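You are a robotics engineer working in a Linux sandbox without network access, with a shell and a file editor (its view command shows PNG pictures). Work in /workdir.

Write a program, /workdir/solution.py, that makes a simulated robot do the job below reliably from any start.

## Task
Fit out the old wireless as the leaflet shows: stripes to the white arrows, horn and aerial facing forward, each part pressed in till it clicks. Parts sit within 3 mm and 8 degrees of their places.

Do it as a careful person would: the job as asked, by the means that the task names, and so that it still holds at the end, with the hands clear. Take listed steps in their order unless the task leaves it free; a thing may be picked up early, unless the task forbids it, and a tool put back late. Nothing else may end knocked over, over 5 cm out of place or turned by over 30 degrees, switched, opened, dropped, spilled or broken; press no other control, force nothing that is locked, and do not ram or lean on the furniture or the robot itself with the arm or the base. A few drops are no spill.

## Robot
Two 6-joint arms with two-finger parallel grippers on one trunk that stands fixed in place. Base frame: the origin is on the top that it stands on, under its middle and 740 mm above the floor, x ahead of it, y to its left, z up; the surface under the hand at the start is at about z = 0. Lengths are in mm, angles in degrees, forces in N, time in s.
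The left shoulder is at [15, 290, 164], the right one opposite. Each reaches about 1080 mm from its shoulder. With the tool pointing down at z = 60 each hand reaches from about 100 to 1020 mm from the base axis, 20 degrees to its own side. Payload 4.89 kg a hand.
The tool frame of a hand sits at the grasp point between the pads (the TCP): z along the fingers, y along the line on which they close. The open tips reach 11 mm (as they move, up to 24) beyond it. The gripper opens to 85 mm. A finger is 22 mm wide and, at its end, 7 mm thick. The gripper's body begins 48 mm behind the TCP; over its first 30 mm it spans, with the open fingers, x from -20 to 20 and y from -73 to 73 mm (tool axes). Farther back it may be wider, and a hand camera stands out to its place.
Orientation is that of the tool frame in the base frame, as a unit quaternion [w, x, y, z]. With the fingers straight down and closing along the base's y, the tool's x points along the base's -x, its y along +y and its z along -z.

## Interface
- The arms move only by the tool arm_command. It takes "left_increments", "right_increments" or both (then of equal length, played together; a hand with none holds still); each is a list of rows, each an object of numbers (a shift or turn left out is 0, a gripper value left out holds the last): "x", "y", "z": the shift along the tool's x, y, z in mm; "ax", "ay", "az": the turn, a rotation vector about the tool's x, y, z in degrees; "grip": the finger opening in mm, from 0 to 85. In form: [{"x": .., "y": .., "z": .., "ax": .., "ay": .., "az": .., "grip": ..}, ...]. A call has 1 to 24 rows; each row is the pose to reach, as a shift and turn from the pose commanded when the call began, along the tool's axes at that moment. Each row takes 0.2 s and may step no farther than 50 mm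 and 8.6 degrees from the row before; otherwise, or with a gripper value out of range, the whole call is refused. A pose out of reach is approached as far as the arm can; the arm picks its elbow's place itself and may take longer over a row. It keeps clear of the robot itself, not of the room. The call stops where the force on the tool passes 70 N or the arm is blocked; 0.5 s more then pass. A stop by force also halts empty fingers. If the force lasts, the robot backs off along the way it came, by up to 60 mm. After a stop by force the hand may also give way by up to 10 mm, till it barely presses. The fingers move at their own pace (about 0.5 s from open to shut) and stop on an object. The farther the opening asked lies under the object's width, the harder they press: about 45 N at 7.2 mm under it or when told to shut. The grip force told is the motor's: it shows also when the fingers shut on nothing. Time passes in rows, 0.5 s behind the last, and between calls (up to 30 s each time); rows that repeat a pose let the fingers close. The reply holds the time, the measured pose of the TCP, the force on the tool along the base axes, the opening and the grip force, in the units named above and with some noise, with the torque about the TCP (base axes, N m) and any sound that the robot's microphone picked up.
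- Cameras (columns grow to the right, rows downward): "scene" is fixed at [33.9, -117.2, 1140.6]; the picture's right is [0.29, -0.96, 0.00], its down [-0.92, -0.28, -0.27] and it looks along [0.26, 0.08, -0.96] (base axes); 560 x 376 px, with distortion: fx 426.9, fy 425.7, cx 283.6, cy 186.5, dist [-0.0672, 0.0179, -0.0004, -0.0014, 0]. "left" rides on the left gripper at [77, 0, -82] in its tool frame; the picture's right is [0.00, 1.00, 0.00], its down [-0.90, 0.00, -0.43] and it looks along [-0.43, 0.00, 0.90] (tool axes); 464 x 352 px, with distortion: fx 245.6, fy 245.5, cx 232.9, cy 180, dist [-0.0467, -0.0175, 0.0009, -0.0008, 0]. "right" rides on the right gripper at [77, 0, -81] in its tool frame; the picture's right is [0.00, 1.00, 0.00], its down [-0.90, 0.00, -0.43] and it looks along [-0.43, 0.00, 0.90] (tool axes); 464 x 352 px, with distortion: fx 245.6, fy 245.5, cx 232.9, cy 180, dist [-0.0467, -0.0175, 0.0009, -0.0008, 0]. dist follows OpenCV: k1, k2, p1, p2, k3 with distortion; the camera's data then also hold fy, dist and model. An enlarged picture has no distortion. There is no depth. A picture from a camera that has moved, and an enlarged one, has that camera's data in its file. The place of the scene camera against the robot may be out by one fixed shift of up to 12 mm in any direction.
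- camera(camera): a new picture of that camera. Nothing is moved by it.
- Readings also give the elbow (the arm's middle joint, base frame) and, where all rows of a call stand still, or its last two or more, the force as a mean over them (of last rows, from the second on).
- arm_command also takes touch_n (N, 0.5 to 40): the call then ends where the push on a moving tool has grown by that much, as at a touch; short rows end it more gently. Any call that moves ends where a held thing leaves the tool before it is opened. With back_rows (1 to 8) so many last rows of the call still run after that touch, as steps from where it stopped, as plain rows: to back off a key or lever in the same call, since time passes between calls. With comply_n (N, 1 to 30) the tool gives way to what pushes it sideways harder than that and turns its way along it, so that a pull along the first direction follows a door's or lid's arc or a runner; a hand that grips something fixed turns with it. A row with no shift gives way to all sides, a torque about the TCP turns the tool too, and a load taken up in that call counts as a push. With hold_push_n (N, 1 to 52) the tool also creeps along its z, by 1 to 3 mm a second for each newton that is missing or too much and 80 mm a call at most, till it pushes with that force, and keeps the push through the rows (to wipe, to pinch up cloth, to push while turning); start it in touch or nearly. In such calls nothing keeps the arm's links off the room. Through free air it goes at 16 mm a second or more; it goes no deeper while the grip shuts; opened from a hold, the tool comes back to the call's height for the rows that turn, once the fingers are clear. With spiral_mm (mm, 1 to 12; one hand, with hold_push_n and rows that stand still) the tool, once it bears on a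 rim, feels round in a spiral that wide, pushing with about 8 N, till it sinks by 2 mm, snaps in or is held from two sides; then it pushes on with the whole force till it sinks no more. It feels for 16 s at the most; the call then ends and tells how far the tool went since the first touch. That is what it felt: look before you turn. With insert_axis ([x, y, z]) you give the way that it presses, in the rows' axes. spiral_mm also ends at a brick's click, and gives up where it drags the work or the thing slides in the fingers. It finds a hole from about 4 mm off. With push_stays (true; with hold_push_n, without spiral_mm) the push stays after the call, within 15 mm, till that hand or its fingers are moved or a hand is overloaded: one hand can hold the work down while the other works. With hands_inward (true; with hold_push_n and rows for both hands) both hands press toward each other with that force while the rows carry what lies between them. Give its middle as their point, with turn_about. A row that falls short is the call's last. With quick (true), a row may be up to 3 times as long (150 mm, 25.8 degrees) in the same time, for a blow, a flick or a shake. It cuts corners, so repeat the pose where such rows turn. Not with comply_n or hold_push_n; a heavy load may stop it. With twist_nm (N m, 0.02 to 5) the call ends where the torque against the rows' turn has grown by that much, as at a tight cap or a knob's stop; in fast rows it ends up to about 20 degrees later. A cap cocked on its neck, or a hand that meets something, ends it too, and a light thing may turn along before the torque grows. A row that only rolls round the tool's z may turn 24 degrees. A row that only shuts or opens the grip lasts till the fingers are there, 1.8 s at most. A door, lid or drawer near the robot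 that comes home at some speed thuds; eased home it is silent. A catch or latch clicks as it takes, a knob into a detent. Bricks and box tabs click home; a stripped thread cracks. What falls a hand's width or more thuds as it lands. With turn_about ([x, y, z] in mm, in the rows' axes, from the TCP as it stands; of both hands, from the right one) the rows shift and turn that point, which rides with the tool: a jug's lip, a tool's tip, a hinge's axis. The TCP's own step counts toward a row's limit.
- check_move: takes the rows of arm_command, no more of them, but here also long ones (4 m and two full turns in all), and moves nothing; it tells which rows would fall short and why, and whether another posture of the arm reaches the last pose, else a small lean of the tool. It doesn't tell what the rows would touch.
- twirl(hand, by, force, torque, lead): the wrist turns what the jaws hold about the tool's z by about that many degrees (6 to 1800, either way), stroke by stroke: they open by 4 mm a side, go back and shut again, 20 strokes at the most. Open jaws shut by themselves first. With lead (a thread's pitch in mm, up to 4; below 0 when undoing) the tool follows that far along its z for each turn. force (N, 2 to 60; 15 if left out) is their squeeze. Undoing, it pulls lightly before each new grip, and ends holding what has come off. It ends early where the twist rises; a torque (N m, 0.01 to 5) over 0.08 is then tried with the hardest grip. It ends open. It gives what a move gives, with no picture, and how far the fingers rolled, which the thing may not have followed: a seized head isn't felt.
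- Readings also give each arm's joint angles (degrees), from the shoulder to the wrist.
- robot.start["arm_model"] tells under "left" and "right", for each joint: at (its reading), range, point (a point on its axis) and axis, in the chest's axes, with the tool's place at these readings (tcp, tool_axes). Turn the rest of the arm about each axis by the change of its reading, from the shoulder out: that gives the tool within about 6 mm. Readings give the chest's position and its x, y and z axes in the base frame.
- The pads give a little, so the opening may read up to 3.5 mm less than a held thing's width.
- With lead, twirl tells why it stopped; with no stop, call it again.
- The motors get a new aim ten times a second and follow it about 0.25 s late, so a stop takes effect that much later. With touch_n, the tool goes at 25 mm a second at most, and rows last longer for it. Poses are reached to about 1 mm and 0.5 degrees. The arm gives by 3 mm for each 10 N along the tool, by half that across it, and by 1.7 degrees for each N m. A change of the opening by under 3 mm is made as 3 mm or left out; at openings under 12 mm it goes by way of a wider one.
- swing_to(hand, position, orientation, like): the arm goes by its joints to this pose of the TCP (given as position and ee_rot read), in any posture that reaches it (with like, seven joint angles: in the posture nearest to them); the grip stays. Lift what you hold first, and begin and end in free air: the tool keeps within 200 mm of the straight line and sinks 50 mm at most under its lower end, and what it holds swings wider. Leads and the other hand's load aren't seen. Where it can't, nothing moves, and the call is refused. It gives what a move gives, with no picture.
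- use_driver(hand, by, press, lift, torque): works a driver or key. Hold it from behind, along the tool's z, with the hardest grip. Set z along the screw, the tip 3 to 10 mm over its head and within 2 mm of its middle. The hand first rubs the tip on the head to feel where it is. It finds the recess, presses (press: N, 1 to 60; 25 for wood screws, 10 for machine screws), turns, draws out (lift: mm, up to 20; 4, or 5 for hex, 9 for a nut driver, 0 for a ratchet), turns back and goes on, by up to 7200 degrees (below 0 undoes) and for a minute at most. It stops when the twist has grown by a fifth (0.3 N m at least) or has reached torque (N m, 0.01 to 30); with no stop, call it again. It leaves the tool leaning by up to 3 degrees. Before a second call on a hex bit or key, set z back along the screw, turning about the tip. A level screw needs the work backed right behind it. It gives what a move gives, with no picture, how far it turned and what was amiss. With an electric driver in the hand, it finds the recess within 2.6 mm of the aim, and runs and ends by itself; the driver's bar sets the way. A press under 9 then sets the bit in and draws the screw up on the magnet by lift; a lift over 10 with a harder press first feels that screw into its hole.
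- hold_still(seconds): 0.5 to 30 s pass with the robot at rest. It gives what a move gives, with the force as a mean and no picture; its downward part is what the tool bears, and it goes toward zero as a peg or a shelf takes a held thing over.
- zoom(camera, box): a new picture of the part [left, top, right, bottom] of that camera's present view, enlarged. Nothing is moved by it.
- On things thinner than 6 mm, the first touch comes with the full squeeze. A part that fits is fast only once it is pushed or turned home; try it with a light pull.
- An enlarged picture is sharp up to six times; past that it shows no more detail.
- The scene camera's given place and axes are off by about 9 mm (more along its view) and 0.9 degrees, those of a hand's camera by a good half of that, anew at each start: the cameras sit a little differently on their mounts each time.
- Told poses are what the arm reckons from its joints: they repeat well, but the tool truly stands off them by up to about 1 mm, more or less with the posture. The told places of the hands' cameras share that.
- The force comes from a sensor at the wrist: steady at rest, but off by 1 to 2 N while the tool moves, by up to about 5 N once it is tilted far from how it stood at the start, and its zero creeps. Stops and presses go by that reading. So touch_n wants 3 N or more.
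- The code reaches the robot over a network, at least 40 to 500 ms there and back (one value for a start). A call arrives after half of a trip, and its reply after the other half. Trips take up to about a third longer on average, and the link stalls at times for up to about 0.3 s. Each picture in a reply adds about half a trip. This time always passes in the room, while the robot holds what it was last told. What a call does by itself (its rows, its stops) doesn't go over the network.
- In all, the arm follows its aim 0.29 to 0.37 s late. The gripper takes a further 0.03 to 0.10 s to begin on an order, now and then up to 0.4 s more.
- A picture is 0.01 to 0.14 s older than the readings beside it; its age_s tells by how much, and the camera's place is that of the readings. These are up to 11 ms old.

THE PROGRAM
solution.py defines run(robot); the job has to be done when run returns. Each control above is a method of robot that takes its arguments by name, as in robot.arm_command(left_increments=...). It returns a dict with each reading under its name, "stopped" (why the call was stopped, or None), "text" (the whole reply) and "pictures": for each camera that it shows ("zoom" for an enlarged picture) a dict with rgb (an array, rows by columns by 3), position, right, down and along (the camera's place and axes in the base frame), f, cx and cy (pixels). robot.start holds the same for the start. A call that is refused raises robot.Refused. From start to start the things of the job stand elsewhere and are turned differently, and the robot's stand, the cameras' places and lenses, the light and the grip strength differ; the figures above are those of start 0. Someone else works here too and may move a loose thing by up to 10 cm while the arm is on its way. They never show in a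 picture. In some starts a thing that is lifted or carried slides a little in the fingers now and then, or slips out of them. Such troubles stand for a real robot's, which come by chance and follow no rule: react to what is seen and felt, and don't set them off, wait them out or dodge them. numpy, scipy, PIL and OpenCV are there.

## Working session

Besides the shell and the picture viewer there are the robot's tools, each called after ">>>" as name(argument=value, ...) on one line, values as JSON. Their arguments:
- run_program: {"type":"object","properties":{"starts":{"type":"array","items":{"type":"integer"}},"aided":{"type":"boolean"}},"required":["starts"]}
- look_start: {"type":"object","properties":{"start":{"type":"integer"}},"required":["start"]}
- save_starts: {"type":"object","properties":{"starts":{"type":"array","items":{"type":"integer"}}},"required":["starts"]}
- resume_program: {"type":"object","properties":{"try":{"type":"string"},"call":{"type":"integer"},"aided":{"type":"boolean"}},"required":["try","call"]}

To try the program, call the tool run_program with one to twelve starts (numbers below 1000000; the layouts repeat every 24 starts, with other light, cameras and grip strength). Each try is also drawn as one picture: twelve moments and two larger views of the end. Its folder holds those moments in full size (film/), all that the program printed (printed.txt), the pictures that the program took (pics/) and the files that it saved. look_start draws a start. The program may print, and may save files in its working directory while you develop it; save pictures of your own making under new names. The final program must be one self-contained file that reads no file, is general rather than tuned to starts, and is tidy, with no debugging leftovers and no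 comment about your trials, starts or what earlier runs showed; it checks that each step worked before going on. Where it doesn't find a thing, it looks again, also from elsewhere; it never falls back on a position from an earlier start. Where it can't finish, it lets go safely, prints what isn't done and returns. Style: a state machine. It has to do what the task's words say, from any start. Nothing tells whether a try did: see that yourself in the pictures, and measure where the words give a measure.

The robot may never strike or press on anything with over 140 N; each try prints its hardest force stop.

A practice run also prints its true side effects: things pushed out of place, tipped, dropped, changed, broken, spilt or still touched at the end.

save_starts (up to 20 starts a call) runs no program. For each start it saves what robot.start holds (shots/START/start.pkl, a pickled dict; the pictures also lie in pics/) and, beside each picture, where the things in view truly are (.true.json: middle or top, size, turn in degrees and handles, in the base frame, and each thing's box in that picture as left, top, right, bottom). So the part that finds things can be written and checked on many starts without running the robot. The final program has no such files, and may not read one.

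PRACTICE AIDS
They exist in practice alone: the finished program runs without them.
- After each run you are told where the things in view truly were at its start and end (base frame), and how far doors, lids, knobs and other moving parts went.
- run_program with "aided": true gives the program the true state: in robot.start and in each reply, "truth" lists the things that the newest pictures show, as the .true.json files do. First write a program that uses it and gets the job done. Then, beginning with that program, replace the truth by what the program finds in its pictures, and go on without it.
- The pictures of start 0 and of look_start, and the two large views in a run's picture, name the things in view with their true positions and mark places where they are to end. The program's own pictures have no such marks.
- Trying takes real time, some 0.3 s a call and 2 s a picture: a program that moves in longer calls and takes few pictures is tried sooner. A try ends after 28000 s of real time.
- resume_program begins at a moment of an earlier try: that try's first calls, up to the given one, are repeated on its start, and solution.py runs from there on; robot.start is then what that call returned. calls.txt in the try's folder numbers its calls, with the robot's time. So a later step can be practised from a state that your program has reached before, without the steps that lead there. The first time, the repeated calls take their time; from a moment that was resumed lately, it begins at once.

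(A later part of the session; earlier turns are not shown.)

```bash
cd /workdir && cat src/m_job.py
```

```text
# ---------------------------------------------------------------- the job

SETBACKS = 9
STEPS_A_PART = 160
AWKWARD = 7.5
ENTERED = 9.3
PRESSES = (30.0, 52.0)


class Fitter:
    """The state machine: each state is a method that does one step, checks it and gives the next state."""

    def __init__(self, robot):
        self.parts, self.boards, self.cloths = list_parts(), list_boards(), Cloths()
        self.set = Thing("set", set_shape())
        self.leaflet = Thing("leaflet", leaflet_shape(620), np.eye(4))
        self.unseen = Thing("unseen", unseen_shape(212), np.eye(4), opaque=False)
        self.world = World([self.set, self.leaflet, self.unseen, *self.boards, *self.parts, self.cloths])
        self.rig = Rig(robot, self.world)
        self.sight = Sight(self.rig, self.set, self.cloths)
        self.part = self.grasp = self.meeting = self.stirred = None
        self.setbacks, self.steps, self.handovers, self.shunned = 0, 0, 0, []

    def run(self):
        state = self.find_set
        while state:
            state = self.step(state)

    def step(self, state):
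        """Runs one state; after a setback, gives the state that deals with it."""
        self.steps += 1
        try:
            following = state()
        except (Setback, self.rig.robot.Refused) as trouble:
            print(f"{self.part.name if self.part else 'The wireless'}: {trouble}")
            (self.part or self).setbacks += 1
            following = {self.give_up: self.finish, self.finish: self.report}.get(state, self.recover if self.part else state)
        worn_out = (self.part or self).setbacks > SETBACKS or self.steps > STEPS_A_PART
        return self.give_up if worn_out and following not in (self.release, self.finish, self.report, None) else following

    @property
    def carrier(self):
        return next((hand for hand in self.rig.hands if hand.load), None)

    @property
    def due(self):
        """The parts of the leaflet's first open step."""
        open_parts = [part for part in self.parts if part.seat is None]
        return [part for part in open_parts if part.step == open_parts[0].step]

    def seats(self):
        """The poses in which the part may sit in the first of its sockets that is free; none before its turn."""
        taken = [part.seat for part in self.parts if part.seat is not None]
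        free = [seat for seat in self.part.seats if all(gap(seat, other)[0] > 5 for other in taken)]
        return [self.set.place @ seat for seat in free if gap(seat, free[0])[0] < 5 and self.part in self.due]

    def seat(self):
        return min(self.seats(), key=lambda seat: gap(seat, self.grasp.seat)[1])

    def map_cloths(self, views):
        self.cloths.update(views, self.parts, [self.set, self.leaflet, *self.boards])

    # -- finding

    def find_set(self):
        self.set.place = calibrate(self.rig, locate_set(self.rig))
        return self.survey

    def survey(self):
        """Finds the boards, then the tall parts, and then the others."""
        views = self.sight.sweep(CELLS)
        search_boards(views, self.boards, self.world)
        if any(board.place is None for board in self.boards):
            raise Setback("a board is not to be seen")
        self.leaflet.shape, self.leaflet.place = leaflet_shape(245), shift(y=self.boards[1].place[1, 3])
        self.map_cloths(views)
        for kinds, top in ((("horn", "aerial"), 212), (("coil", "valve", "knob"), 112)):
            self.unseen.shape = unseen_shape(top)
            for count in (6, 16):
                missing = [part for kind in kinds for part in self.parts if part.kind == kind and part.place is None]
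                if missing and count > 6:
                    views += self.sight.sweep(CELLS, 1, 320)
                for part in sorted(missing, key=lambda part: part.name == "radio valve"):
                    self.sight.find(part, views, count=count)
        self.map_cloths(views)
        self.unseen.place = None
        return self.choose

    def choose(self):
        """Takes up a part of the leaflet's first open step."""
        self.part = min(self.due, key=lambda part: part.setbacks + (part.place is None), default=None)
        if not self.part:
            return self.finish
        if self.stirred is not None:
            return self.review
        return self.seek if self.part.place is None else self.examine

    def review(self):
        """Looks again at what lies round a spot where things may have been stirred."""
        point, self.stirred = self.stirred, None
        views = self.sight.sweep_round(point)
        for part in self.parts:
            if part.seat is None and part.place is not None and np.linalg.norm((part.middle - point)[:2]) < 130:
                place, quality = match(part, part.place, views, self.world.standing([part]), (6, 3.5, 2.5))
                if quality > SURE:
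                    part.place = place
                else:
                    self.sight.find(part, views, part.middle[:2] - 120, part.middle[:2] + 120)
        self.map_cloths(views)
        return self.choose

    def seek(self):
        """Looks for the part where it was last, and then all over the table."""
        part, sight = self.part, self.sight
        if not any(sight.find_near(part, point) for point in part.traces[::-1][:2]):
            views = sight.sweep(CELLS + FAR_CELLS)
            search_boards(views, self.boards, self.world)
            if not sight.find(part, views, top=130.0, count=16):
                part.setbacks += 2
                raise Setback("it is not to be seen")
        return self.examine

    def examine(self):
        """Measures the part from close by and plans how to take it."""
        part = self.part
        place, quality = self.sight.study(part, part.place)
        if quality < PROBABLE:
            part.lose()
            return self.seek
        if part.kind == "valve":
            place = self.sight.seek_stripe(part, place, self.sight.close_views, self.rig.hands)
        part.place = place
        self.grasp = plan_pick(self.world, self.rig.hands, part, place, self.seats(), self.shunned)
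        return self.pick if self.grasp and (self.grasp.cost < AWKWARD or part.setbacks > 1) else self.push

    # -- taking

    def push(self):
        """Pushes a part that is hemmed in out into the open."""
        plan = plan_push(self.world, self.rig.hands, self.part, self.cloths)
        if not plan or self.part.setbacks % 4 == 3:
            return self.pick if self.grasp else self.make_room
        hand, begin, end = plan
        self.rig.grip(hand, 0)
        self.rig.travel(hand, shift(z=STANDOFF) @ begin, [begin, end])
        self.last_look(hand)
        self.stirred = self.part.middle
        stop = self.rig.glide(hand, begin, 5, touch_n=6) or self.rig.glide(hand, end, 4, touch_n=8)
        if not stop or gap(hand.tool, begin)[0] > 10:
            self.part.place = shift(*(hand.tool[:3, 3] - begin[:3, 3]) * (0.8, 0.8, 0)) @ self.part.place
        self.rig.glide(hand, blend(hand.tool, begin, 0.1), 4, touch_n=10)
        self.rig.glide(hand, shift(z=STANDOFF) @ hand.tool, 8, touch_n=15)
        raise Setback("it had to be pushed clear first")

    def make_room(self):
        """Takes away a part that hems this one in; failing that, lets the fingers shove in beside it."""
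        part, hands = self.part, self.rig.hands
        loose = [other for other in self.parts if other is not part and other.seat is None and other.place is not None]
        hindrance = find_hindrance(self.world, hands, part, loose) if part in self.due and part.setbacks < 6 else None
        if hindrance:
            part.setbacks += 1
            self.part = hindrance
            return self.examine
        for depth in (3, 7, 15):
            with self.world.giving_way([*loose, self.cloths], depth):
                self.grasp = plan_pick(self.world, hands, part, part.place, self.seats(), self.shunned)
            if self.grasp:
                return self.pick
        raise Setback("the fingers have no room round it")

    def last_look(self, hand):
        """Makes sure, with the camera of the hand that is about to touch it, that the part still lies there."""
        part, others = self.part, self.world.standing([self.part])
        views = [self.sight.own_view(hand, part, part.place), *self.sight.close_views]
        place, _ = match(part, part.place, views, others, (4, 2.5, 1.5), wobbles=[0.1] + [0.9 if v.hand is hand else 1.6 for v in views[1:]])
        if match(part, place, views[:1], others, (2,))[1] < LIKELY or np.linalg.norm(apply(place, part.shape.middle) - part.middle) > 5:
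            raise Setback("it is no longer where it was")
        part.place = place

    def close_on(self, grasp, place):
        """Brings the open hand round the part at this place and shuts it; gives how the part then sits in it."""
        hand, site = grasp.hand, grasp.site
        goal = grasp.tool(place)
        self.rig.glide(hand, grasp.tool(place, 42), 6, touch_n=8)
        self.rig.glide(hand, goal, 5, touch_n=7)
        if gap(hand.tool, goal)[0] < 2.8:
            self.rig.grip(hand, site.width - 14)
            if self.rig.holds(hand, site):
                hold = inv(hand.tool) @ place
                return shift(y=-apply(hold, site.at)[1]) @ hold
            self.rig.grip(hand, grasp.opening)
        self.shunned.append(goal)
        self.rig.glide(hand, hand.tool @ shift(*grasp.way * STANDOFF), 6, touch_n=20)
        raise Setback("the fingers did not get hold of it")

    def pick(self):
        part, grasp, hand = self.part, self.grasp, self.grasp.hand
        goal = grasp.tool(part.place)
        self.rig.grip(hand, grasp.opening)
        self.rig.travel(hand, grasp.tool(part.place, STANDOFF), [goal, shift(z=STANDOFF) @ goal])
        self.last_look(hand)
        self.stirred, place = part.middle, part.place
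        hand.hold = self.close_on(grasp, place)
        if self.rig.glide(hand, shift(z=STANDOFF) @ hand.tool, 6, touch_n=40):
            self.let_go(hand, grasp.way)
            raise Setback("it does not come free")
        hand.load, hand.site, self.handovers = part, grasp.site, 0
        part.lose()
        self.rig.check_load(hand)
        if grasp.cost < AWKWARD and part in self.due:
            self.stirred = None
        return self.inspect if part in self.due else self.set_aside

    def let_go(self, hand, way, spare=RELEASE):
        """Opens the fingers a little and draws them back along a way in the tool's frame."""
        self.rig.grip(hand, hand.width + 1 + spare)
        self.rig.glide(hand, hand.tool @ shift(*way * STANDOFF), 6, touch_n=20)

    def set_aside(self):
        self.put_down(self.carrier)
        return self.choose

    def inspect(self):
        """Sees whether the part sits in the hand as it should."""
        hand, part = self.carrier, self.part
        quality = self.sight.track(hand, [self.sight.own_view(hand, part, hand.tool @ hand.hold)])
        return self.decide if quality > PROBABLE and part.front_known else self.scrutinise

    def scrutinise(self):
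        """Holds the part out, and measures it with both cameras."""
        hand, part, sight = self.carrier, self.part, self.sight
        self.hold_out(hand)
        views = [sight.own_view(hand, part, hand.tool @ hand.hold)]
        views.append(sight.side_view(hand, views))
        if sight.track(hand, views) < PROBABLE:
            views.append(sight.side_view(hand, views))
            if sight.track(hand, views) < LIKELY:
                return self.lay_down
        if not part.front_known:
            hand.hold = inv(hand.tool) @ sight.seek_stripe(part, hand.tool @ hand.hold, views, [hand.other])
        return self.decide

    def hold_out(self, hand):
        """Holds the load over the middle of the table, with its front where the other camera can see it."""
        tools = MEETINGS[(MEETINGS[:, 2, 3] < 310) & (MEETINGS[:, 2, 2] < -0.3)]
        q, ok = hand.arm.joints(tools)
        costs = np.abs(q - hand.q) @ JOINT_MM / 600 + (tools @ hand.hold)[:, :3, 1] @ unit(Z - hand.other.arm.side * Y) + 9 * ~ok
        best = np.argsort(costs)[:60]
        for k in best[self.world.clearance(hand, q[best], hand.other.arm.tucked) > TRAVEL_GAP][:1]:
            self.rig.travel(hand, tools[k])

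    def decide(self):
        """Settles which hand sets the part in."""
        hand = self.carrier
        self.grasp, self.meeting = plan_carry(self.world, self.part, Grasp(hand, hand.site, hand.hold), self.seats(), HANDOVER_COST * (1 + 2 * self.handovers))
        if not self.grasp:
            return self.lay_down
        return self.carry if self.grasp.hand is hand else self.hand_over

    def hand_over(self):
        part, giver, grasp, taker = self.part, self.carrier, self.grasp, self.grasp.hand
        planned = giver.hold
        self.rig.grip(taker, grasp.opening)
        self.rig.travel(giver, self.meeting @ inv(planned), [self.meeting @ inv(planned) @ shift(z=-STANDOFF)])
        self.rig.travel(taker, grasp.tool(giver.tool @ planned, STANDOFF + 15))
        views = [self.sight.own_view(hand, part, giver.tool @ planned) for hand in (giver, taker)]
        if self.sight.track(giver, views) < LIKELY:
            raise Setback("it cannot be made out in the hand")
        place = match(part, giver.tool @ giver.hold, views, (), (4, 2.5, 1.5), sway=(3, 3, 3, 0.3, 0.3, 0.01), wobbles=(2.0, 0.15))[0]
        far, wide = gap(giver.hold @ inv(grasp.hold), planned @ inv(grasp.hold))
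        if far > 12 or wide > 12 or (far > 1.5 and not crossings(part, Grasp(giver, giver.site, giver.hold), [grasp])):
            return self.decide
        hold = self.close_on(grasp, place)
        taker.load, taker.site, taker.hold, giver.load = part, grasp.site, hold, None
        self.handovers += 1
        self.rig.grip(giver, giver.site.width + 9)
        self.rig.glide(giver, giver.tool @ shift(z=-STANDOFF - 15), 7, touch_n=15)
        self.rig.check_load(taker)
        return self.inspect

    # -- setting in

    def hover(self, hand, height=HOVER):
        return shift(z=self.part.plunge + height) @ self.seat() @ inv(hand.hold)

    def carry(self):
        """Brings the part over its socket, by way of a look at the set from higher up."""
        hand = self.carrier
        q, ok = hand.arm.joints(self.hover(hand, 100))
        if gap(hand.tool, self.hover(hand))[0] > 60:
            if ok[0] and self.world.clearance(hand, q, hand.other.arm.tucked)[0] > 5:
                self.rig.travel(hand, self.hover(hand, 100), [self.hover(hand)])
            if not self.sight.follow_set(hand):
                self.sight.relocate_set()
            if not np.less(gap(self.seat(), self.grasp.seat), (8, 5)).all():
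                return self.decide
        self.rig.travel(hand, self.hover(hand), [self.seat() @ inv(hand.hold)])
        return self.align

    def align(self):
        """Measures the part against the set's marks as it hangs over its socket."""
        hand, part, sight = self.carrier, self.part, self.sight
        own_marks = sight.follow_set(hand)
        views = [sight.own_view(hand, part, hand.tool @ hand.hold)]
        for front in (0.7, 4.0):
            views.append(sight.side_view(hand, views, front))
            quality = sight.track(hand, views)
            striped = part.kind != "valve" or sight.stripe > CLEAR_STRIPE
            if quality > PROBABLE and striped:
                break
        self.rig.check_load(hand)
        part.front_known = striped
        if quality < LIKELY or not striped:
            raise Setback("it cannot be made out in the hand")
        if not own_marks and not any(view.corrected for view in views):
            sight.relocate_set()
        return self.press if np.less(gap(hand.tool, self.hover(hand)), (6, 6)).all() else self.decide

    def height(self, hand):
        """How far the load is above its seat."""
        return (hand.tool @ hand.hold)[2, 3] - self.seat()[2, 3]

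    def bear_down(self, hand, newtons, rows, **options):
        """Presses the load down along its socket."""
        self.rig.command(hand, rows, hold_push_n=newtons, insert_axis=(-hand.tool[2, :3]).tolist(), **options)

    def press_hard(self, hand):
        """Presses ever harder till there is a click, and eases off again."""
        for newtons in PRESSES:
            self.bear_down(hand, newtons, [{}] * 6)
            if self.rig.clicks:
                break
        self.bear_down(hand, 2.0, [{}] * 6)

    def press(self):
        """Lowers the part into its socket and presses till it clicks."""
        hand, part = self.carrier, self.part
        home = self.seat() @ inv(hand.hold)
        self.rig.make_way(hand, hand.arm.joints(np.array([home, home @ shift(*self.grasp.way * STANDOFF)]))[0])
        self.rig.glide(hand, shift(z=part.plunge + 5) @ home, 4, touch_n=8)
        self.rig.clicks = 0
        self.rig.glide(hand, shift(z=-1) @ home, 3, touch_n=5)
        if self.height(hand) > part.plunge + 6:
            raise Setback("something is in its way")
        if self.height(hand) > ENTERED:
            self.bear_down(hand, 25.0, [{}] * 3, spiral_mm=4.0)
        if not self.rig.clicks and self.height(hand) < ENTERED:
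            self.press_hard(hand)
        if not self.rig.clicks and self.height(hand) > 4:
            hand.site.toll += 1
            raise Setback("it did not go into its socket")
        return self.release

    def release(self):
        hand, part = self.carrier, self.part
        part.place = self.seat()
        part.seat, hand.load = inv(self.set.place) @ part.place, None
        self.let_go(hand, self.grasp.way)
        return self.check

    def check(self):
        """Makes sure that the part has stayed in its socket."""
        part, hand = self.part, self.grasp.hand

        def seated(place):
            return np.linalg.norm(apply(place, part.shape.middle) - part.middle) < 4 and gap(place, part.place)[1] < 8

        views = [self.sight.own_view(hand, part, part.place)]
        place, quality = match(part, part.place, views, self.world.standing([part]), (3, 1.5), sway=(2, 2, 2, 2, 2, 0.01 if part.kind == "valve" else 10))
        if quality < PROBABLE or not seated(place):
            place, quality = self.sight.study(part, part.place)
            if quality < LIKELY or (quality > SURE and not seated(place)):
                part.seat, part.place = None, place
                raise Setback("it does not sit right in its socket")
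        if not self.rig.clicks:
            return self.thumb
        self.steps = 0
        return self.choose

    def thumb(self):
        """Presses a part that stands in its socket, but has not clicked, from above with shut fingers."""
        part = self.part
        seat, part.seat = part.seat, None
        hand, touch = plan_thumb(self.world, self.rig.hands, part)
        self.rig.grip(hand, 0)
        self.rig.travel(hand, shift(z=STANDOFF) @ touch, [touch])
        self.rig.glide(hand, shift(z=-5) @ touch, 4, touch_n=5)
        if gap(hand.tool, touch)[0] < 8:
            self.press_hard(hand)
        self.rig.glide(hand, shift(z=STANDOFF) @ hand.tool, 8, touch_n=20)
        if not self.rig.clicks:
            raise Setback("it did not click home")
        part.seat, self.steps = seat, 0
        return self.choose

    # -- setbacks and the end

    def recover(self):
        """Draws the hands clear, and goes on with the part that is held or else afresh."""
        self.rig.wait()
        hand = self.carrier
        if hand and not (hand.squeeze > 8 and hand.width > 3):
            self.part.traces.append(apply(hand.tool @ hand.hold, self.part.shape.middle))
            hand.load = hand = None
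        for each in self.rig.hands:
            if self.world.clearance(each, each.q, each.other.arm.tucked)[0] < 8:
                self.rig.glide(each, shift(z=35) @ each.tool, 6, touch_n=40)
        if hand:
            return self.scrutinise if self.rig.holds(hand, hand.site) else self.lay_down
        return self.choose

    def put_down(self, hand):
        """Lays the hand's load on a bare spot of the table."""
        part, goal = hand.load, plan_rest(self.world, hand, self.boards)
        if goal is None:
            raise Setback("there is no room to lay it down")
        hand.site = Site(hand.site.at, hand.site.axis, hand.width + 1)
        self.rig.travel(hand, shift(z=STANDOFF) @ goal, [goal])
        self.rig.glide(hand, goal, 4, touch_n=4)
        part.place, hand.load = hand.tool @ hand.hold, None
        self.let_go(hand, hand.tool[2, :3], 11)

    def lay_down(self):
        self.put_down(self.carrier)
        raise Setback("it had to be laid down to be taken anew")

    def give_up(self):
        if self.carrier:
            self.put_down(self.carrier)
        return self.finish

    def finish(self):
        for hand in self.rig.hands:
            self.rig.send_to_rest(hand, hand.other.balls()[None])
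        return self.report

    def report(self):
        missing = [part.name for part in self.parts if part.seat is None]
        print("Not fitted: " + ", ".join(missing) if missing else "The wireless is fitted out.")


def run(robot):
    Fitter(robot).run()
```

```bash
cd /workdir && cat src/h_world.py src/i_rig.py src/g_arm.py
```

```text
# ---------------------------------------------------------------- what stands where, and ways between

TRAVEL_GAP = 18.0
TRAVEL_FLOOR = 160.0
LINK_FLOOR = 95.0
SHOULDER_BULGE = 23.0
JOINT_MM = np.array([7.0, 8.0, 6.5, 4.5, 4.5, 1.6])
MAST = np.array([(-0.25 * (z - 100), 0, z, 24) for z in range(100, 900, 30)]
                + [(x, 0, 80, 36) for x in range(-100, 71, 28)] + [(0, 0, 25, 55)], float)


class Hand:
    """One arm as last read, with its camera's mount and the part it holds (at pose hold in the tool frame)."""

    def __init__(self, name, start):
        self.name, self.arm, self.mount = name, Arm(name, start), np.eye(4)
        self.gains = np.ones(3, np.float32)
        self.other = self.load = self.site = self.hold = None
        self.trail = []

    def read(self, reply):
        w, x, y, z = reply[self.name + "_ee_rot"]
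        self.tool = pose(Rotation.from_quat([x, y, z, w]).as_matrix(), reply[self.name + "_position"])
        self.q = np.delete(np.array(reply[self.name + "_joint angles"], float), 2)
        self.width = float(np.clip(reply[self.name + "_width"], 0, 85))
        self.squeeze = reply[self.name + "_finger_force"]
        self.force = np.array(reply[self.name + "_wrist_force"], float)

    def end_balls(self):
        """The gripper and its load as balls in the tool frame."""
        balls = hand_balls(self.width)
        if self.load:
            balls = np.concatenate([balls, place_balls(self.hold[None], self.load.balls)[0]])
        return balls

    def balls(self, q=None, ends=None):
        q = self.q if q is None else q
        ends = place_balls(self.arm.tools(q), self.end_balls() if ends is None else ends)
        return np.concatenate([ends, *self.arm.link_balls(q), self.arm.column[None]], 1)[0]


class World:
    def __init__(self, things):
        self.things = things
        self.dice = np.random.default_rng(0)
        self.yielding = {}

    def standing(self, skip=()):
        """The shapes and places of the things that hide what lies behind them."""
        return [(t.shape, t.place) for t in self.things if t.place is not None and t.opaque and t not in skip]

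    def room(self, balls, skip=()):
        """The least gap from each of a stack of ball sets to the table and the things on it, some of which may yield."""
        if balls.size > 400000 and len(balls) > 1:
            return np.concatenate([self.room(half, skip) for half in np.array_split(balls, 2)])
        least = (balls[..., 2] - balls[..., 3]).min(1)
        low, high = (balls[..., :3] - balls[..., 3:]).min(1), (balls[..., :3] + balls[..., 3:]).max(1)
        for thing in (thing for thing in self.things if thing.place is not None and thing not in skip):
            corners = apply(thing.place, thing.shape.corners)
            near = ((low < corners.max(0) + 30) & (high > corners.min(0) - 30)).all(1)
            if near.any():
                least[near] = np.minimum(least[near], thing.shape.gap(thing.place, balls[near]) + self.yielding.get(thing, 0))
        return np.minimum(least, 30.0)

    @contextmanager
    def giving_way(self, things, depth):
        """For planning as if these things could be pressed in, or aside, by that much."""
        self.yielding = dict.fromkeys(things, depth)
        try:
            yield
        finally:
            self.yielding = {}

    def shoulder_room(self, hand, j1):
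        """The gap, five times over, that the low shoulder keeps at these angles; negative if it can't swing there.

        Where it stands too close to something already, the shortest way out counts as free."""
        grid = hand.q[0] + 3.0 * np.arange(-80, 81)
        gaps = 5 * self.room(hand.arm.link_balls(np.c_[grid, np.zeros((len(grid), 5))])[0][:, :4] + (0, 0, 0, SHOULDER_BULGE))
        out = np.argmin(np.abs(grid - hand.q[0]) + 999 * (gaps < TRAVEL_GAP + 4))
        if out != 80:
            gaps[min(out, 79):max(out, 81) + 1] = TRAVEL_GAP + 4
        tight = gaps < TRAVEL_GAP + 2
        barred = np.r_[np.cumsum(tight[80::-1])[:0:-1], np.cumsum(tight[80:])] > 1
        return np.interp(j1, grid, np.where(barred, -9, gaps))

    def arm_room(self, hand, q, ends, others):
        """The least gap that the links keep from everything, and the gripper from the robot, less a reserve."""
        upper, fore, wrist = hand.arm.link_balls(q)
        ends = place_balls(hand.arm.tools(q), ends)
        fixed = np.concatenate([MAST, others])[None]
        own = np.concatenate([upper, np.broadcast_to(hand.arm.column, (len(upper), 4, 4))], 1)
        return np.min([self.room(np.concatenate([fore, wrist], 1)) - 6, self.shoulder_room(hand, q[:, 0]),
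                       (wrist[..., 2] - wrist[..., 3]).min(1) - LINK_FLOOR,
                       ball_gap(np.concatenate([upper, fore, wrist, ends], 1), fixed) - 6,
                       ball_gap(np.concatenate([wrist[:, 2:], ends], 1), own) - 6,
                       ball_gap(ends, fore) + 4], 0)

    def clearance(self, hand, q, others, ends=None):
        q, ends = np.atleast_2d(q), hand.end_balls() if ends is None else ends
        return np.minimum(self.room(place_balls(hand.arm.tools(q), ends)), self.arm_room(hand, q, ends, others))

    def route(self, hand, goal):
        """Joint vectors that lead from where the hand is to the goal in free air, or None."""
        arm, others, ends = hand.arm, hand.other.balls(), np.array([hand.q, goal])
        tips = arm.tools(ends)
        tight = np.minimum(self.clearance(hand, ends, others) - 1.5, TRAVEL_GAP)

        def free(q):
            tools = arm.tools(q)
            away = np.array([np.add(*(np.array(gap(tools, tip)) * [[1], [1.5]])) for tip in tips])
            need = np.minimum((tight[:, None] + 0.2 * away).min(0), TRAVEL_GAP)
            at = tools[:, :3, 3]
            high = at[:, 2] > np.minimum((tips[:, 2, 3:] + 0.25 * away).min(0) - 4, TRAVEL_FLOOR)
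            inside = ((at > (-60, -720, 0)) & (at < (760, 720, 760))).all(1) & ((at[:, 0] > 60) | (at[:, 2] > 480)) | (away.min(0) < 120)
            return (self.clearance(hand, q, others) >= need) & high & inside & (arm.allows(q) | (away.min(0) < 30))

        def passable(a, b):
            line = np.linspace(a, b, int(np.abs(b - a) @ JOINT_MM / 22) + 3)
            return (len(line) < 12 or free(line[1::5]).all()) and free(line).all()

        def escapes(end, tip):
            """A few free postures near one end of the way that can be reached from it at once."""
            ways = slant(self.dice.uniform(0, 360, 60), self.dice.uniform(0, 85, 60)) * self.dice.uniform(40, 200, (60, 1))
            q, ok = arm.joints(np.array([shift(*way) @ tip @ nudge(np.r_[0, 0, 0, self.dice.normal(0, 0.12, 3)]) for way in ways]))
            return np.reshape([posture for posture in q[ok][free(q[ok])][:14] if passable(end, posture)][:5], (-1, 6))

        if passable(*ends):
            return [goal]
        lifted = [shift(z=up) @ tip @ shift(z=-back) for tip in tips for up, back in ((50, 0), (0, 50), (110, 0), (60, 60), (190, 0))]
        q, ok = arm.joints(np.array(lifted))
        nodes = np.concatenate([ends, q[ok], np.reshape(hand.trail, (-1, 6))])
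        nodes = np.concatenate([ends, nodes[2:][free(nodes[2:])]])
        checked, barred = set(), []
        for spread in (0.4, 0.8, 1.3):
            share = self.dice.random((120, 1))
            q = ends[0] * (1 - share) + ends[1] * share + self.dice.normal(0, spread, (120, 6)) * (25, 18, 25, 25, 20, 40) - (0, 6, 8, 8, 0, 0)
            q = q[arm.allows(q)]
            nodes = np.concatenate([nodes, q[free(q)][:22], *(map(escapes, ends, tips) if spread > 0.4 else ())])
            cost = np.linalg.norm((nodes[:, None] - nodes) * JOINT_MM, axis=-1) + 120
            for i, j in barred:
                cost[i, j] = cost[j, i] = 0
            while len(checked) < 500 * spread:
                before = dijkstra(cost, indices=0, return_predecessors=True)[1]
                if before[1] < 0:
                    break
                path = [1]
                while path[0]:
                    path.insert(0, before[path[0]])
                for i, j in zip(path, path[1:]):
                    if (i, j) not in checked:
                        checked.add((i, j))
                        if not passable(nodes[i], nodes[j]):
                            cost[i, j] = cost[j, i] = 0
                            barred.append((i, j))
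                            break
                else:
                    return list(nodes[path[1:]])
        return None


# ---------------------------------------------------------------- driving the robot

DOWN = pose(np.diag([-1.0, 1.0, -1.0]))
OUTLOOKS = slant(np.r_[0, np.tile(np.arange(0, 360, 30), 4)], np.r_[0, np.repeat((18, 34, 50, 66), 12)])
ATTITUDES = np.array([turn(Z, yaw) @ DOWN @ turn(Y, pitch) for yaw in range(0, 360, 20) for pitch in (25, 0, -20, -40)])


class Setback(Exception):
    """A step did not work as it should."""


class Rig:
    """The robot's calls, in terms of poses and views."""

    def __init__(self, robot, world):
        self.robot, self.world, self.clicks = robot, world, 0
        self.hands = [Hand(name, robot.start) for name in ("left", "right")]
        self.hands[0].other, self.hands[1].other = self.hands[::-1]
        self.read(robot.start)

    def read(self, reply):
        for hand in self.hands:
            hand.read(reply)
        self.clicks += sum("snap" in line for line in reply.get("text", "").splitlines() if line.startswith("heard"))
        return reply

    def command(self, hand, rows, **options):
        return self.read(self.robot.arm_command(**{hand.name + "_increments": rows}, **options))

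    def wait(self, seconds=0.5):
        return self.read(self.robot.hold_still(seconds=seconds))

    def grip(self, hand, width):
        return self.command(hand, [{"grip": float(np.clip(width, 0, 85))}])

    def play(self, hand, tools, **options):
        """Runs through these tool poses and comes to rest; gives the reason for a stop, if any."""
        base = hand.tool
        for first in range(0, len(tools), 24):
            steps = inv(base) @ np.array(tools[first:first + 24])
            numbers = np.c_[steps[:, :3, 3], Rotation.from_matrix(steps[:, :3, :3]).as_rotvec(degrees=True)]
            reply = self.command(hand, [dict(zip(("x", "y", "z", "ax", "ay", "az"), map(float, row))) for row in numbers], **options)
            if reply["stopped"]:
                return reply["stopped"]
            base = base @ steps[-1]
        for _ in range(6):
            before = hand.tool
            if max(gap(before, base)) < 1.2:
                break
            self.wait()
            if max(gap(before, hand.tool)) < 0.4:
                break
        return None

    def glide(self, hand, goal, step=20.0, **options):
        """Moves in a straight line, by step mm a row at most."""
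        far, wide = gap(hand.tool, goal)
        count = int(max(far / step, wide / min(step / 2, 7))) + 1
        return self.play(hand, [blend(hand.tool, goal, (k + 1) / count) for k in range(count)] + [goal], **options)

    def follow(self, hand, path):
        """Moves along joint-space legs, easing into each corner."""
        tools, begin = [], hand.q
        hand.trail = [*hand.trail, begin, *path][-6:]
        error = hand.tool @ inv(hand.arm.tools(begin)[0])
        for end in path:
            line = np.linspace(begin, end, 60)
            poses = error @ hand.arm.tools(line)
            far, wide = gap(poses[1:], poses[:-1])
            effort = np.r_[0, np.cumsum(np.max([far / 36, wide / 7.5, np.abs(end - begin).max() / 59 / 9 + 0 * far], 0) + 1e-6)]
            marks = np.r_[np.linspace(0, effort[-1], int(effort[-1]) + 2)[1:]]
            marks = np.r_[marks[:-1], marks[-1] - 0.3 * marks[0], marks[-1], marks[-1]]
            tools += list(error @ hand.arm.tools(begin + np.interp(marks, effort, np.linspace(0, 1, 60))[:, None] * (end - begin)))
            begin = end
        return self.play(hand, tools)

    def make_way(self, hand, postures):
        """Sends the other arm to rest if it is near any of these postures of the hand and holds nothing."""
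        mine = np.concatenate([hand.balls(q) for q in postures])[None]
        if not hand.other.load and ball_gap(mine, hand.other.balls()[None])[0] < 32:
            self.send_to_rest(hand.other, mine)

    def send_to_rest(self, hand, keep_from, enough=60.0):
        """Brings the arm to the nearest of the resting postures that keep farthest, or far enough, from these balls."""
        rests = RESTS + (0, 0, 0, 0, 0, np.clip(hand.q[5], -120, 120))
        rests = rests[self.world.clearance(hand, rests, hand.other.balls()) > 4]
        gaps = np.array([min(ball_gap(keep_from, hand.balls(q)[None, :-len(hand.arm.column)])[0], enough) for q in rests])
        for k in np.argsort(np.abs(rests - hand.q) @ JOINT_MM - 60 * gaps)[:4]:
            if np.abs(rests[k] - hand.q).max() < 3:
                break
            path = self.world.route(hand, rests[k])
            if path:
                return self.follow(hand, path)
        return None

    def travel(self, hand, goal, then=()):
        """Brings the tool to the goal through free air; then lists the tool poses that it will go on to."""
        q, ok = hand.arm.joints(np.array([goal, *then]))
        if not ok[0]:
            raise Setback("a pose is out of reach")
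        self.make_way(hand, q)
        for attempt in range(4):
            if np.less(gap(hand.tool, goal), (4, 2)).all():
                return
            path = self.world.route(hand, q[0]) if self.world.clearance(hand, q[0], hand.other.balls())[0] > -1 else None
            if path:
                stop = self.follow(hand, path)
                self.check_load(hand)
                if stop:
                    self.glide(hand, shift(z=15) @ hand.tool, 6, touch_n=20)
                    raise Setback("something is in the arm's way")
            elif attempt < 2 and not hand.other.load:
                ends = np.array([hand.q, q[0]])
                lifted, ok = hand.arm.joints(shift(z=130) @ hand.arm.tools(ends))
                way = np.concatenate([np.linspace(*ends, 5), lifted[ok]]) if attempt == 0 else ends
                self.send_to_rest(hand.other, np.concatenate([hand.balls(p) for p in way])[None], 300)
        if gap(hand.tool, goal)[0] > 8:
            raise Setback("there is no free way")

    def holds(self, hand, site):
        return hand.squeeze > 8 and abs(hand.width + 1 - site.width) < 6

    def check_load(self, hand):
        if hand.load and not self.holds(hand, hand.site):
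            raise Setback("it has slipped in the fingers")

    def look(self, hand, target=None, radius=0.0):
        """A picture from the hand's camera as it stands, enlarged to a ball round the target."""
        camera, box = hand.tool @ CAMERA @ hand.mount, None
        if target is not None:
            x, y, z = apply(inv(camera), target)
            half = np.clip(245.6 * radius * np.linalg.norm([x, y, z]) / max(z, 1) ** 2, 30, 176) * np.array([464 / 352, 1])
            middle = np.clip(np.array([x, y]) * 245.6 / max(z, 1) + (232, 179), half, (464, 352) - half)
            box = [float(v) for v in np.r_[middle - half, middle + half]] if half[1] < 165 else None
        reply = self.robot.zoom(camera=hand.name, box=box) if box else self.robot.camera(camera=hand.name)
        robot = np.concatenate([h.balls(ends=hand_balls(h.width) + (0, 0, 0, 1.5)) for h in self.hands] + [MAST])
        return View(reply["pictures"]["zoom" if box else hand.name], hand, robot)

    def framed(self, hand, cameras, target, radius):
        """Which camera poses have the ball round the target in the picture and clear of the fingers."""
        local = np.einsum("nji,nj->ni", cameras[:, :3, :3], target - cameras[:, :3, 3])
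        size = np.degrees(np.arcsin(np.minimum(radius / np.linalg.norm(local, axis=1), 1)))
        inside = (np.degrees(np.arctan2(np.abs(local[:, :2]), local[:, 2:])) + size[:, None] < (42, 35)).all(1)
        fingers = place_balls(inv(CAMERA)[None], hand.end_balls())[0]
        fingers = fingers[fingers[:, 2] > 35]
        apart = angle(local[:, None], fingers[:, :3]) - np.degrees(np.arcsin(fingers[:, 3] / np.linalg.norm(fingers[:, :3], axis=1)))
        return inside & (apart.min(1) > size)

    def seek_view(self, hands, target, radius, distance, worth, core=None, probes=None, blockers=()):
        """Goes to the free camera pose that is worth most for the way there, and takes a picture of the target.

        The ball of radius core has to be in the picture, and the probe points should not be hidden."""
        target, options = np.asarray(target, float), []
        probes = target[None] if probes is None else probes
        busy = np.concatenate([MAST] + [h.balls(ends=hand_balls(h.width)) if h.load else h.arm.column for h in self.hands])
        hidden = [np.any([behind_balls(busy, probes, eye)] + [shape.hides(place, probes, eye) for shape, place in blockers], 0).mean()
                  for eye in target + OUTLOOKS * distance]
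        scales = np.repeat((1, 1.25, 1.55), len(OUTLOOKS))
        cameras = np.repeat((ATTITUDES @ CAMERA)[None], len(scales), 0)
        cameras[..., :3, 3] = (target + np.tile(OUTLOOKS, (3, 1)) * distance * scales[:, None])[:, None]
        cameras, flaws = cameras.reshape(-1, 4, 4), np.repeat(3 * np.tile(hidden, 3) + 0.6 * (scales - 1), len(ATTITUDES))
        for hand in hands:
            q, ok = hand.arm.joints(cameras @ inv(CAMERA))
            ok[ok] = self.framed(hand, cameras[ok], target, core or radius)
            value = worth(cameras[ok]) - flaws[ok] - np.abs(q[ok] - hand.q) @ JOINT_MM / 3000
            options += [(v, hand, posture, camera[:3, 3]) for v, posture, camera in zip(value, q[ok], cameras[ok])]
        options.sort(key=lambda option: -option[0])
        for first in range(0, min(len(options), 2400), 80):
            good = []
            for hand in hands:
                mine = [option for option in options[first:first + 80] if option[1] is hand]
                postures, others = np.reshape([option[2] for option in mine], (-1, 6)), hand.other.balls()
                now, later = (self.world.clearance(hand, postures, balls) > TRAVEL_GAP + 2 for balls in (others, others if hand.other.load else hand.other.arm.tucked))
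                for (v, _, q, eye), free, links in zip(*(compress(items, later) for items in (mine, now, np.concatenate(hand.arm.link_balls(postures), 1)))):
                    screen = np.concatenate([links, others]) if free and not hand.other.load else links
                    good.append((v - 0.4 * (not free) - 3 * behind_balls(screen, probes, eye).mean(), hand, q))
            for _, hand, q in sorted(good, key=lambda option: -option[0])[:2]:
                try:
                    self.travel(hand, hand.arm.tools(q)[0])
                except Setback:
                    continue
                return self.look(hand, target, radius)
        raise Setback("there is no place to look from")


# ---------------------------------------------------------------- the arms
# Joint vectors hold the six moving joints in degrees; functions take whole stacks of them.

UPPER_ARM, FOREARM, SHOULDER_OUT, WRIST_OUT, WRIST_AHEAD, HAND = 425.0, 392.0, 138.0, 134.0, 100.0, 242.0
RESTS = np.array([(j1, j2, j4, j2 + j4, 90, 0) for j2, j4 in ((-20, 47), (-15, 50), (-30, 90)) for j1 in (60, 35, 10, -20, -50, -85)], float)
CAMERA = frame((-0.43, 0, 0.903), (-0.903, 0, -0.43), (77, 0, -81.5))


def tip_reach(width):
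    """How far the finger tips lie beyond the TCP at this opening."""
    return np.sqrt(57.15 ** 2 - (width / 2 - 5.35) ** 2) - 32.6


def hand_balls(width):
    """The gripper as balls (x, y, z, radius) in the tool frame; the first PAD_BALLS are the fingers' ends."""
    y, z = width / 2, tip_reach(width)
    ends = [(x, y + 3.5, z - back, 3.9) for x in (-7.7, 0, 7.7) for back in (3.3, 10, 17, 24, 31)]
    ends += [(0, y + 8, z - back, 6) for back in (12, 21, 30)]
    links = [(x, y + out, z - back, 11) for x in (-6, 6) for out, back in ((8, 44), (23, 49))]
    links += [(0, (y + 25) * (1 - s) + 62 * s, (z - 52) * (1 - s) - 80 * s, 15) for s in (0.35, 0.7, 1)]
    links += [(x, y / 2 + 9, z / 2 - 66, 10) for x in (-10, 10)] + [(0, 14, -66, 19), (0, 24, -86, 23)]
    body = [(0, 0, -66, 19), (0, 0, -120, 43), (0, 0, -150, 43), (50, 0, -118, 14), (79, 0, -97, 27),
            (-43, -7, -92, 15), (-43, 7, -92, 15), (-40, 0, -108, 20)]
    ends, links = np.array(ends), np.array(links)
    return np.concatenate([ends, ends * (1, -1, 1, 1), links, links * (1, -1, 1, 1), body])


PAD_BALLS = 36


def place_balls(poses, balls):
    """Balls given in one frame, carried to each of a stack of poses."""
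    centres = np.einsum("nij,kj->nki", poses[:, :3, :3], balls[:, :3]) + poses[:, None, :3, 3]
    return np.concatenate([centres, np.broadcast_to(balls[:, 3:], centres.shape[:2] + (1,))], -1)


def ball_gap(a, b):
    """The least gap between stacks of balls (n, k, 4) and (n or 1, m, 4)."""
    count = 1 + 200000 // (a.shape[1] * b.shape[1] + 1)
    if len(a) > count:
        return np.concatenate([ball_gap(a[k:k + count], b[k:k + count] if len(b) > 1 else b) for k in range(0, len(a), count)])
    p, q = a[..., :3], b[..., :3]
    square = (p * p).sum(-1)[:, :, None] + (q * q).sum(-1)[:, None] - 2 * p @ q.transpose(0, 2, 1)
    return (np.sqrt(np.maximum(square, 0)) - a[:, :, None, 3] - b[:, None, :, 3]).min((1, 2), initial=999)


class Arm:
    """Kinematics of one arm in its elbow-up, wrist-forward posture."""

    def __init__(self, name, start):
        model = start["arm_model"][name]
        self.side = -1.0 if name == "left" else 1.0
        self.base = np.asarray(start["chest position"], float) + model["point"][0]
        self.range = np.delete(np.array(model["range"], float), 2, 0) + (4, -4)
        self.range[4] = (24, 156)
        self.column = np.array([(*self.base[:2], z, r) for z, r in ((20, 80), (70, 70), (120, 66), (170, 68))], float)
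        self.tucked = np.concatenate([self.column, self.link_balls(RESTS[0])[0][0]])

    def _plane(self, j1):
        h = self.side * np.radians(j1)
        return np.stack([np.cos(h), np.sin(h), 0 * h], -1), np.stack([-np.sin(h), np.cos(h), 0 * h], -1)

    def _chain(self, q):
        ahead, across = self._plane(q[:, 0])
        j2, j4, j5, j6, j7 = np.radians(q[:, 1:].T)[..., None]
        elbow = self.base + UPPER_ARM * (np.sin(j2) * ahead + np.cos(j2) * Z)
        wrist = elbow + FOREARM * (np.sin(j2 + j4) * ahead + np.cos(j2 + j4) * Z)
        axis = np.cos(j2 + j4 - j5) * ahead - np.sin(j2 + j4 - j5) * Z
        out = self.side * across
        z = np.cos(j6) * out + np.sin(j6) * np.cross(across, axis)
        x = -np.cos(j7) * axis - self.side * np.sin(j7) * np.cross(z, axis)
        return out, elbow, wrist, axis, x, z

    def tools(self, q):
        out, _, wrist, axis, x, z = self._chain(np.atleast_2d(q))
        t = np.tile(np.eye(4), (len(x), 1, 1))
        t[:, :3] = np.stack([x, np.cross(z, x), z, wrist + WRIST_OUT * out + WRIST_AHEAD * axis + HAND * z], -1)
        return t

    def joints(self, tools):
        """Joint vectors for a stack of tool poses, and which of them can be reached."""
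        tools = np.reshape(tools, (-1, 4, 4))
        x, z = tools[:, :3, 0], tools[:, :3, 2]
        centre = tools[:, :3, 3] - HAND * z - self.base
        radius = np.hypot(centre[:, 0], centre[:, 1])
        j1 = wrap(np.degrees(self.side * np.arctan2(centre[:, 1], centre[:, 0]) - np.arcsin(WRIST_OUT / np.maximum(radius, WRIST_OUT))))
        ahead, across = self._plane(j1)
        axis = unit(np.cross(z, across))
        wrist = centre - WRIST_AHEAD * axis
        a, b = (wrist * ahead).sum(1), wrist[:, 2]
        j4 = np.arccos(np.clip((a * a + b * b - UPPER_ARM ** 2 - FOREARM ** 2) / (2 * UPPER_ARM * FOREARM), -1, 1))
        j2 = np.arctan2(a, b) - np.arctan2(FOREARM * np.sin(j4), UPPER_ARM + FOREARM * np.cos(j4))
        j5 = j2 + j4 - np.arctan2(-axis[:, 2], (axis * ahead).sum(1))
        j6 = np.arccos(np.clip(self.side * (z * across).sum(1), -1, 1))
        j7 = np.arctan2(-self.side * (x * np.cross(z, axis)).sum(1), -(x * axis).sum(1))
        q = np.column_stack([j1, *np.degrees([j2, j4, j5, j6, j7])])
        q[:, 3] = wrap(q[:, 3] - 100) + 100
        return q, self.allows(q)

    def allows(self, q):
        """Which postures lie within the joints' ranges and away from the singular ones."""
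        j2, j4, j5 = np.radians(q[:, 1:4].T)
        ahead = UPPER_ARM * np.sin(j2) + FOREARM * np.sin(j2 + j4) + WRIST_AHEAD * np.cos(j2 + j4 - j5)
        return ((q >= self.range[:, 0]) & (q <= self.range[:, 1])).all(1) & (q[:, 2] > 18) & (ahead > 100)

    def link_balls(self, q):
        """The links as three stacks of balls: shoulder and upper arm, forearm, wrist."""
        out, elbow, wrist, axis, _, z = self._chain(np.atleast_2d(q))
        centre = wrist + WRIST_OUT * out + WRIST_AHEAD * axis
        upper = [(self.base + o * out, 63) for o in (30, 75, 118, 158)] + [(elbow + o * out, 62) for o in (25, 85, 145)]
        upper += [(self.base + (elbow - self.base) * s + SHOULDER_OUT * out, 54) for s in np.linspace(0.14, 0.86, 7)]
        fore = [(elbow + (wrist - elbow) * s + 7 * out, 46) for s in np.linspace(0.15, 0.88, 7)]
        hand = [(wrist + o * out, 48) for o in (-5, 65, WRIST_OUT)] + [(centre - o * axis, 48) for o in (120, 50, 0)]
        hand += [(centre + o * z, 46) for o in (-22, 45)]
        return [np.stack([np.c_[p, np.full(len(p), r)] for p, r in group], 1) for group in (upper, fore, hand)]
```

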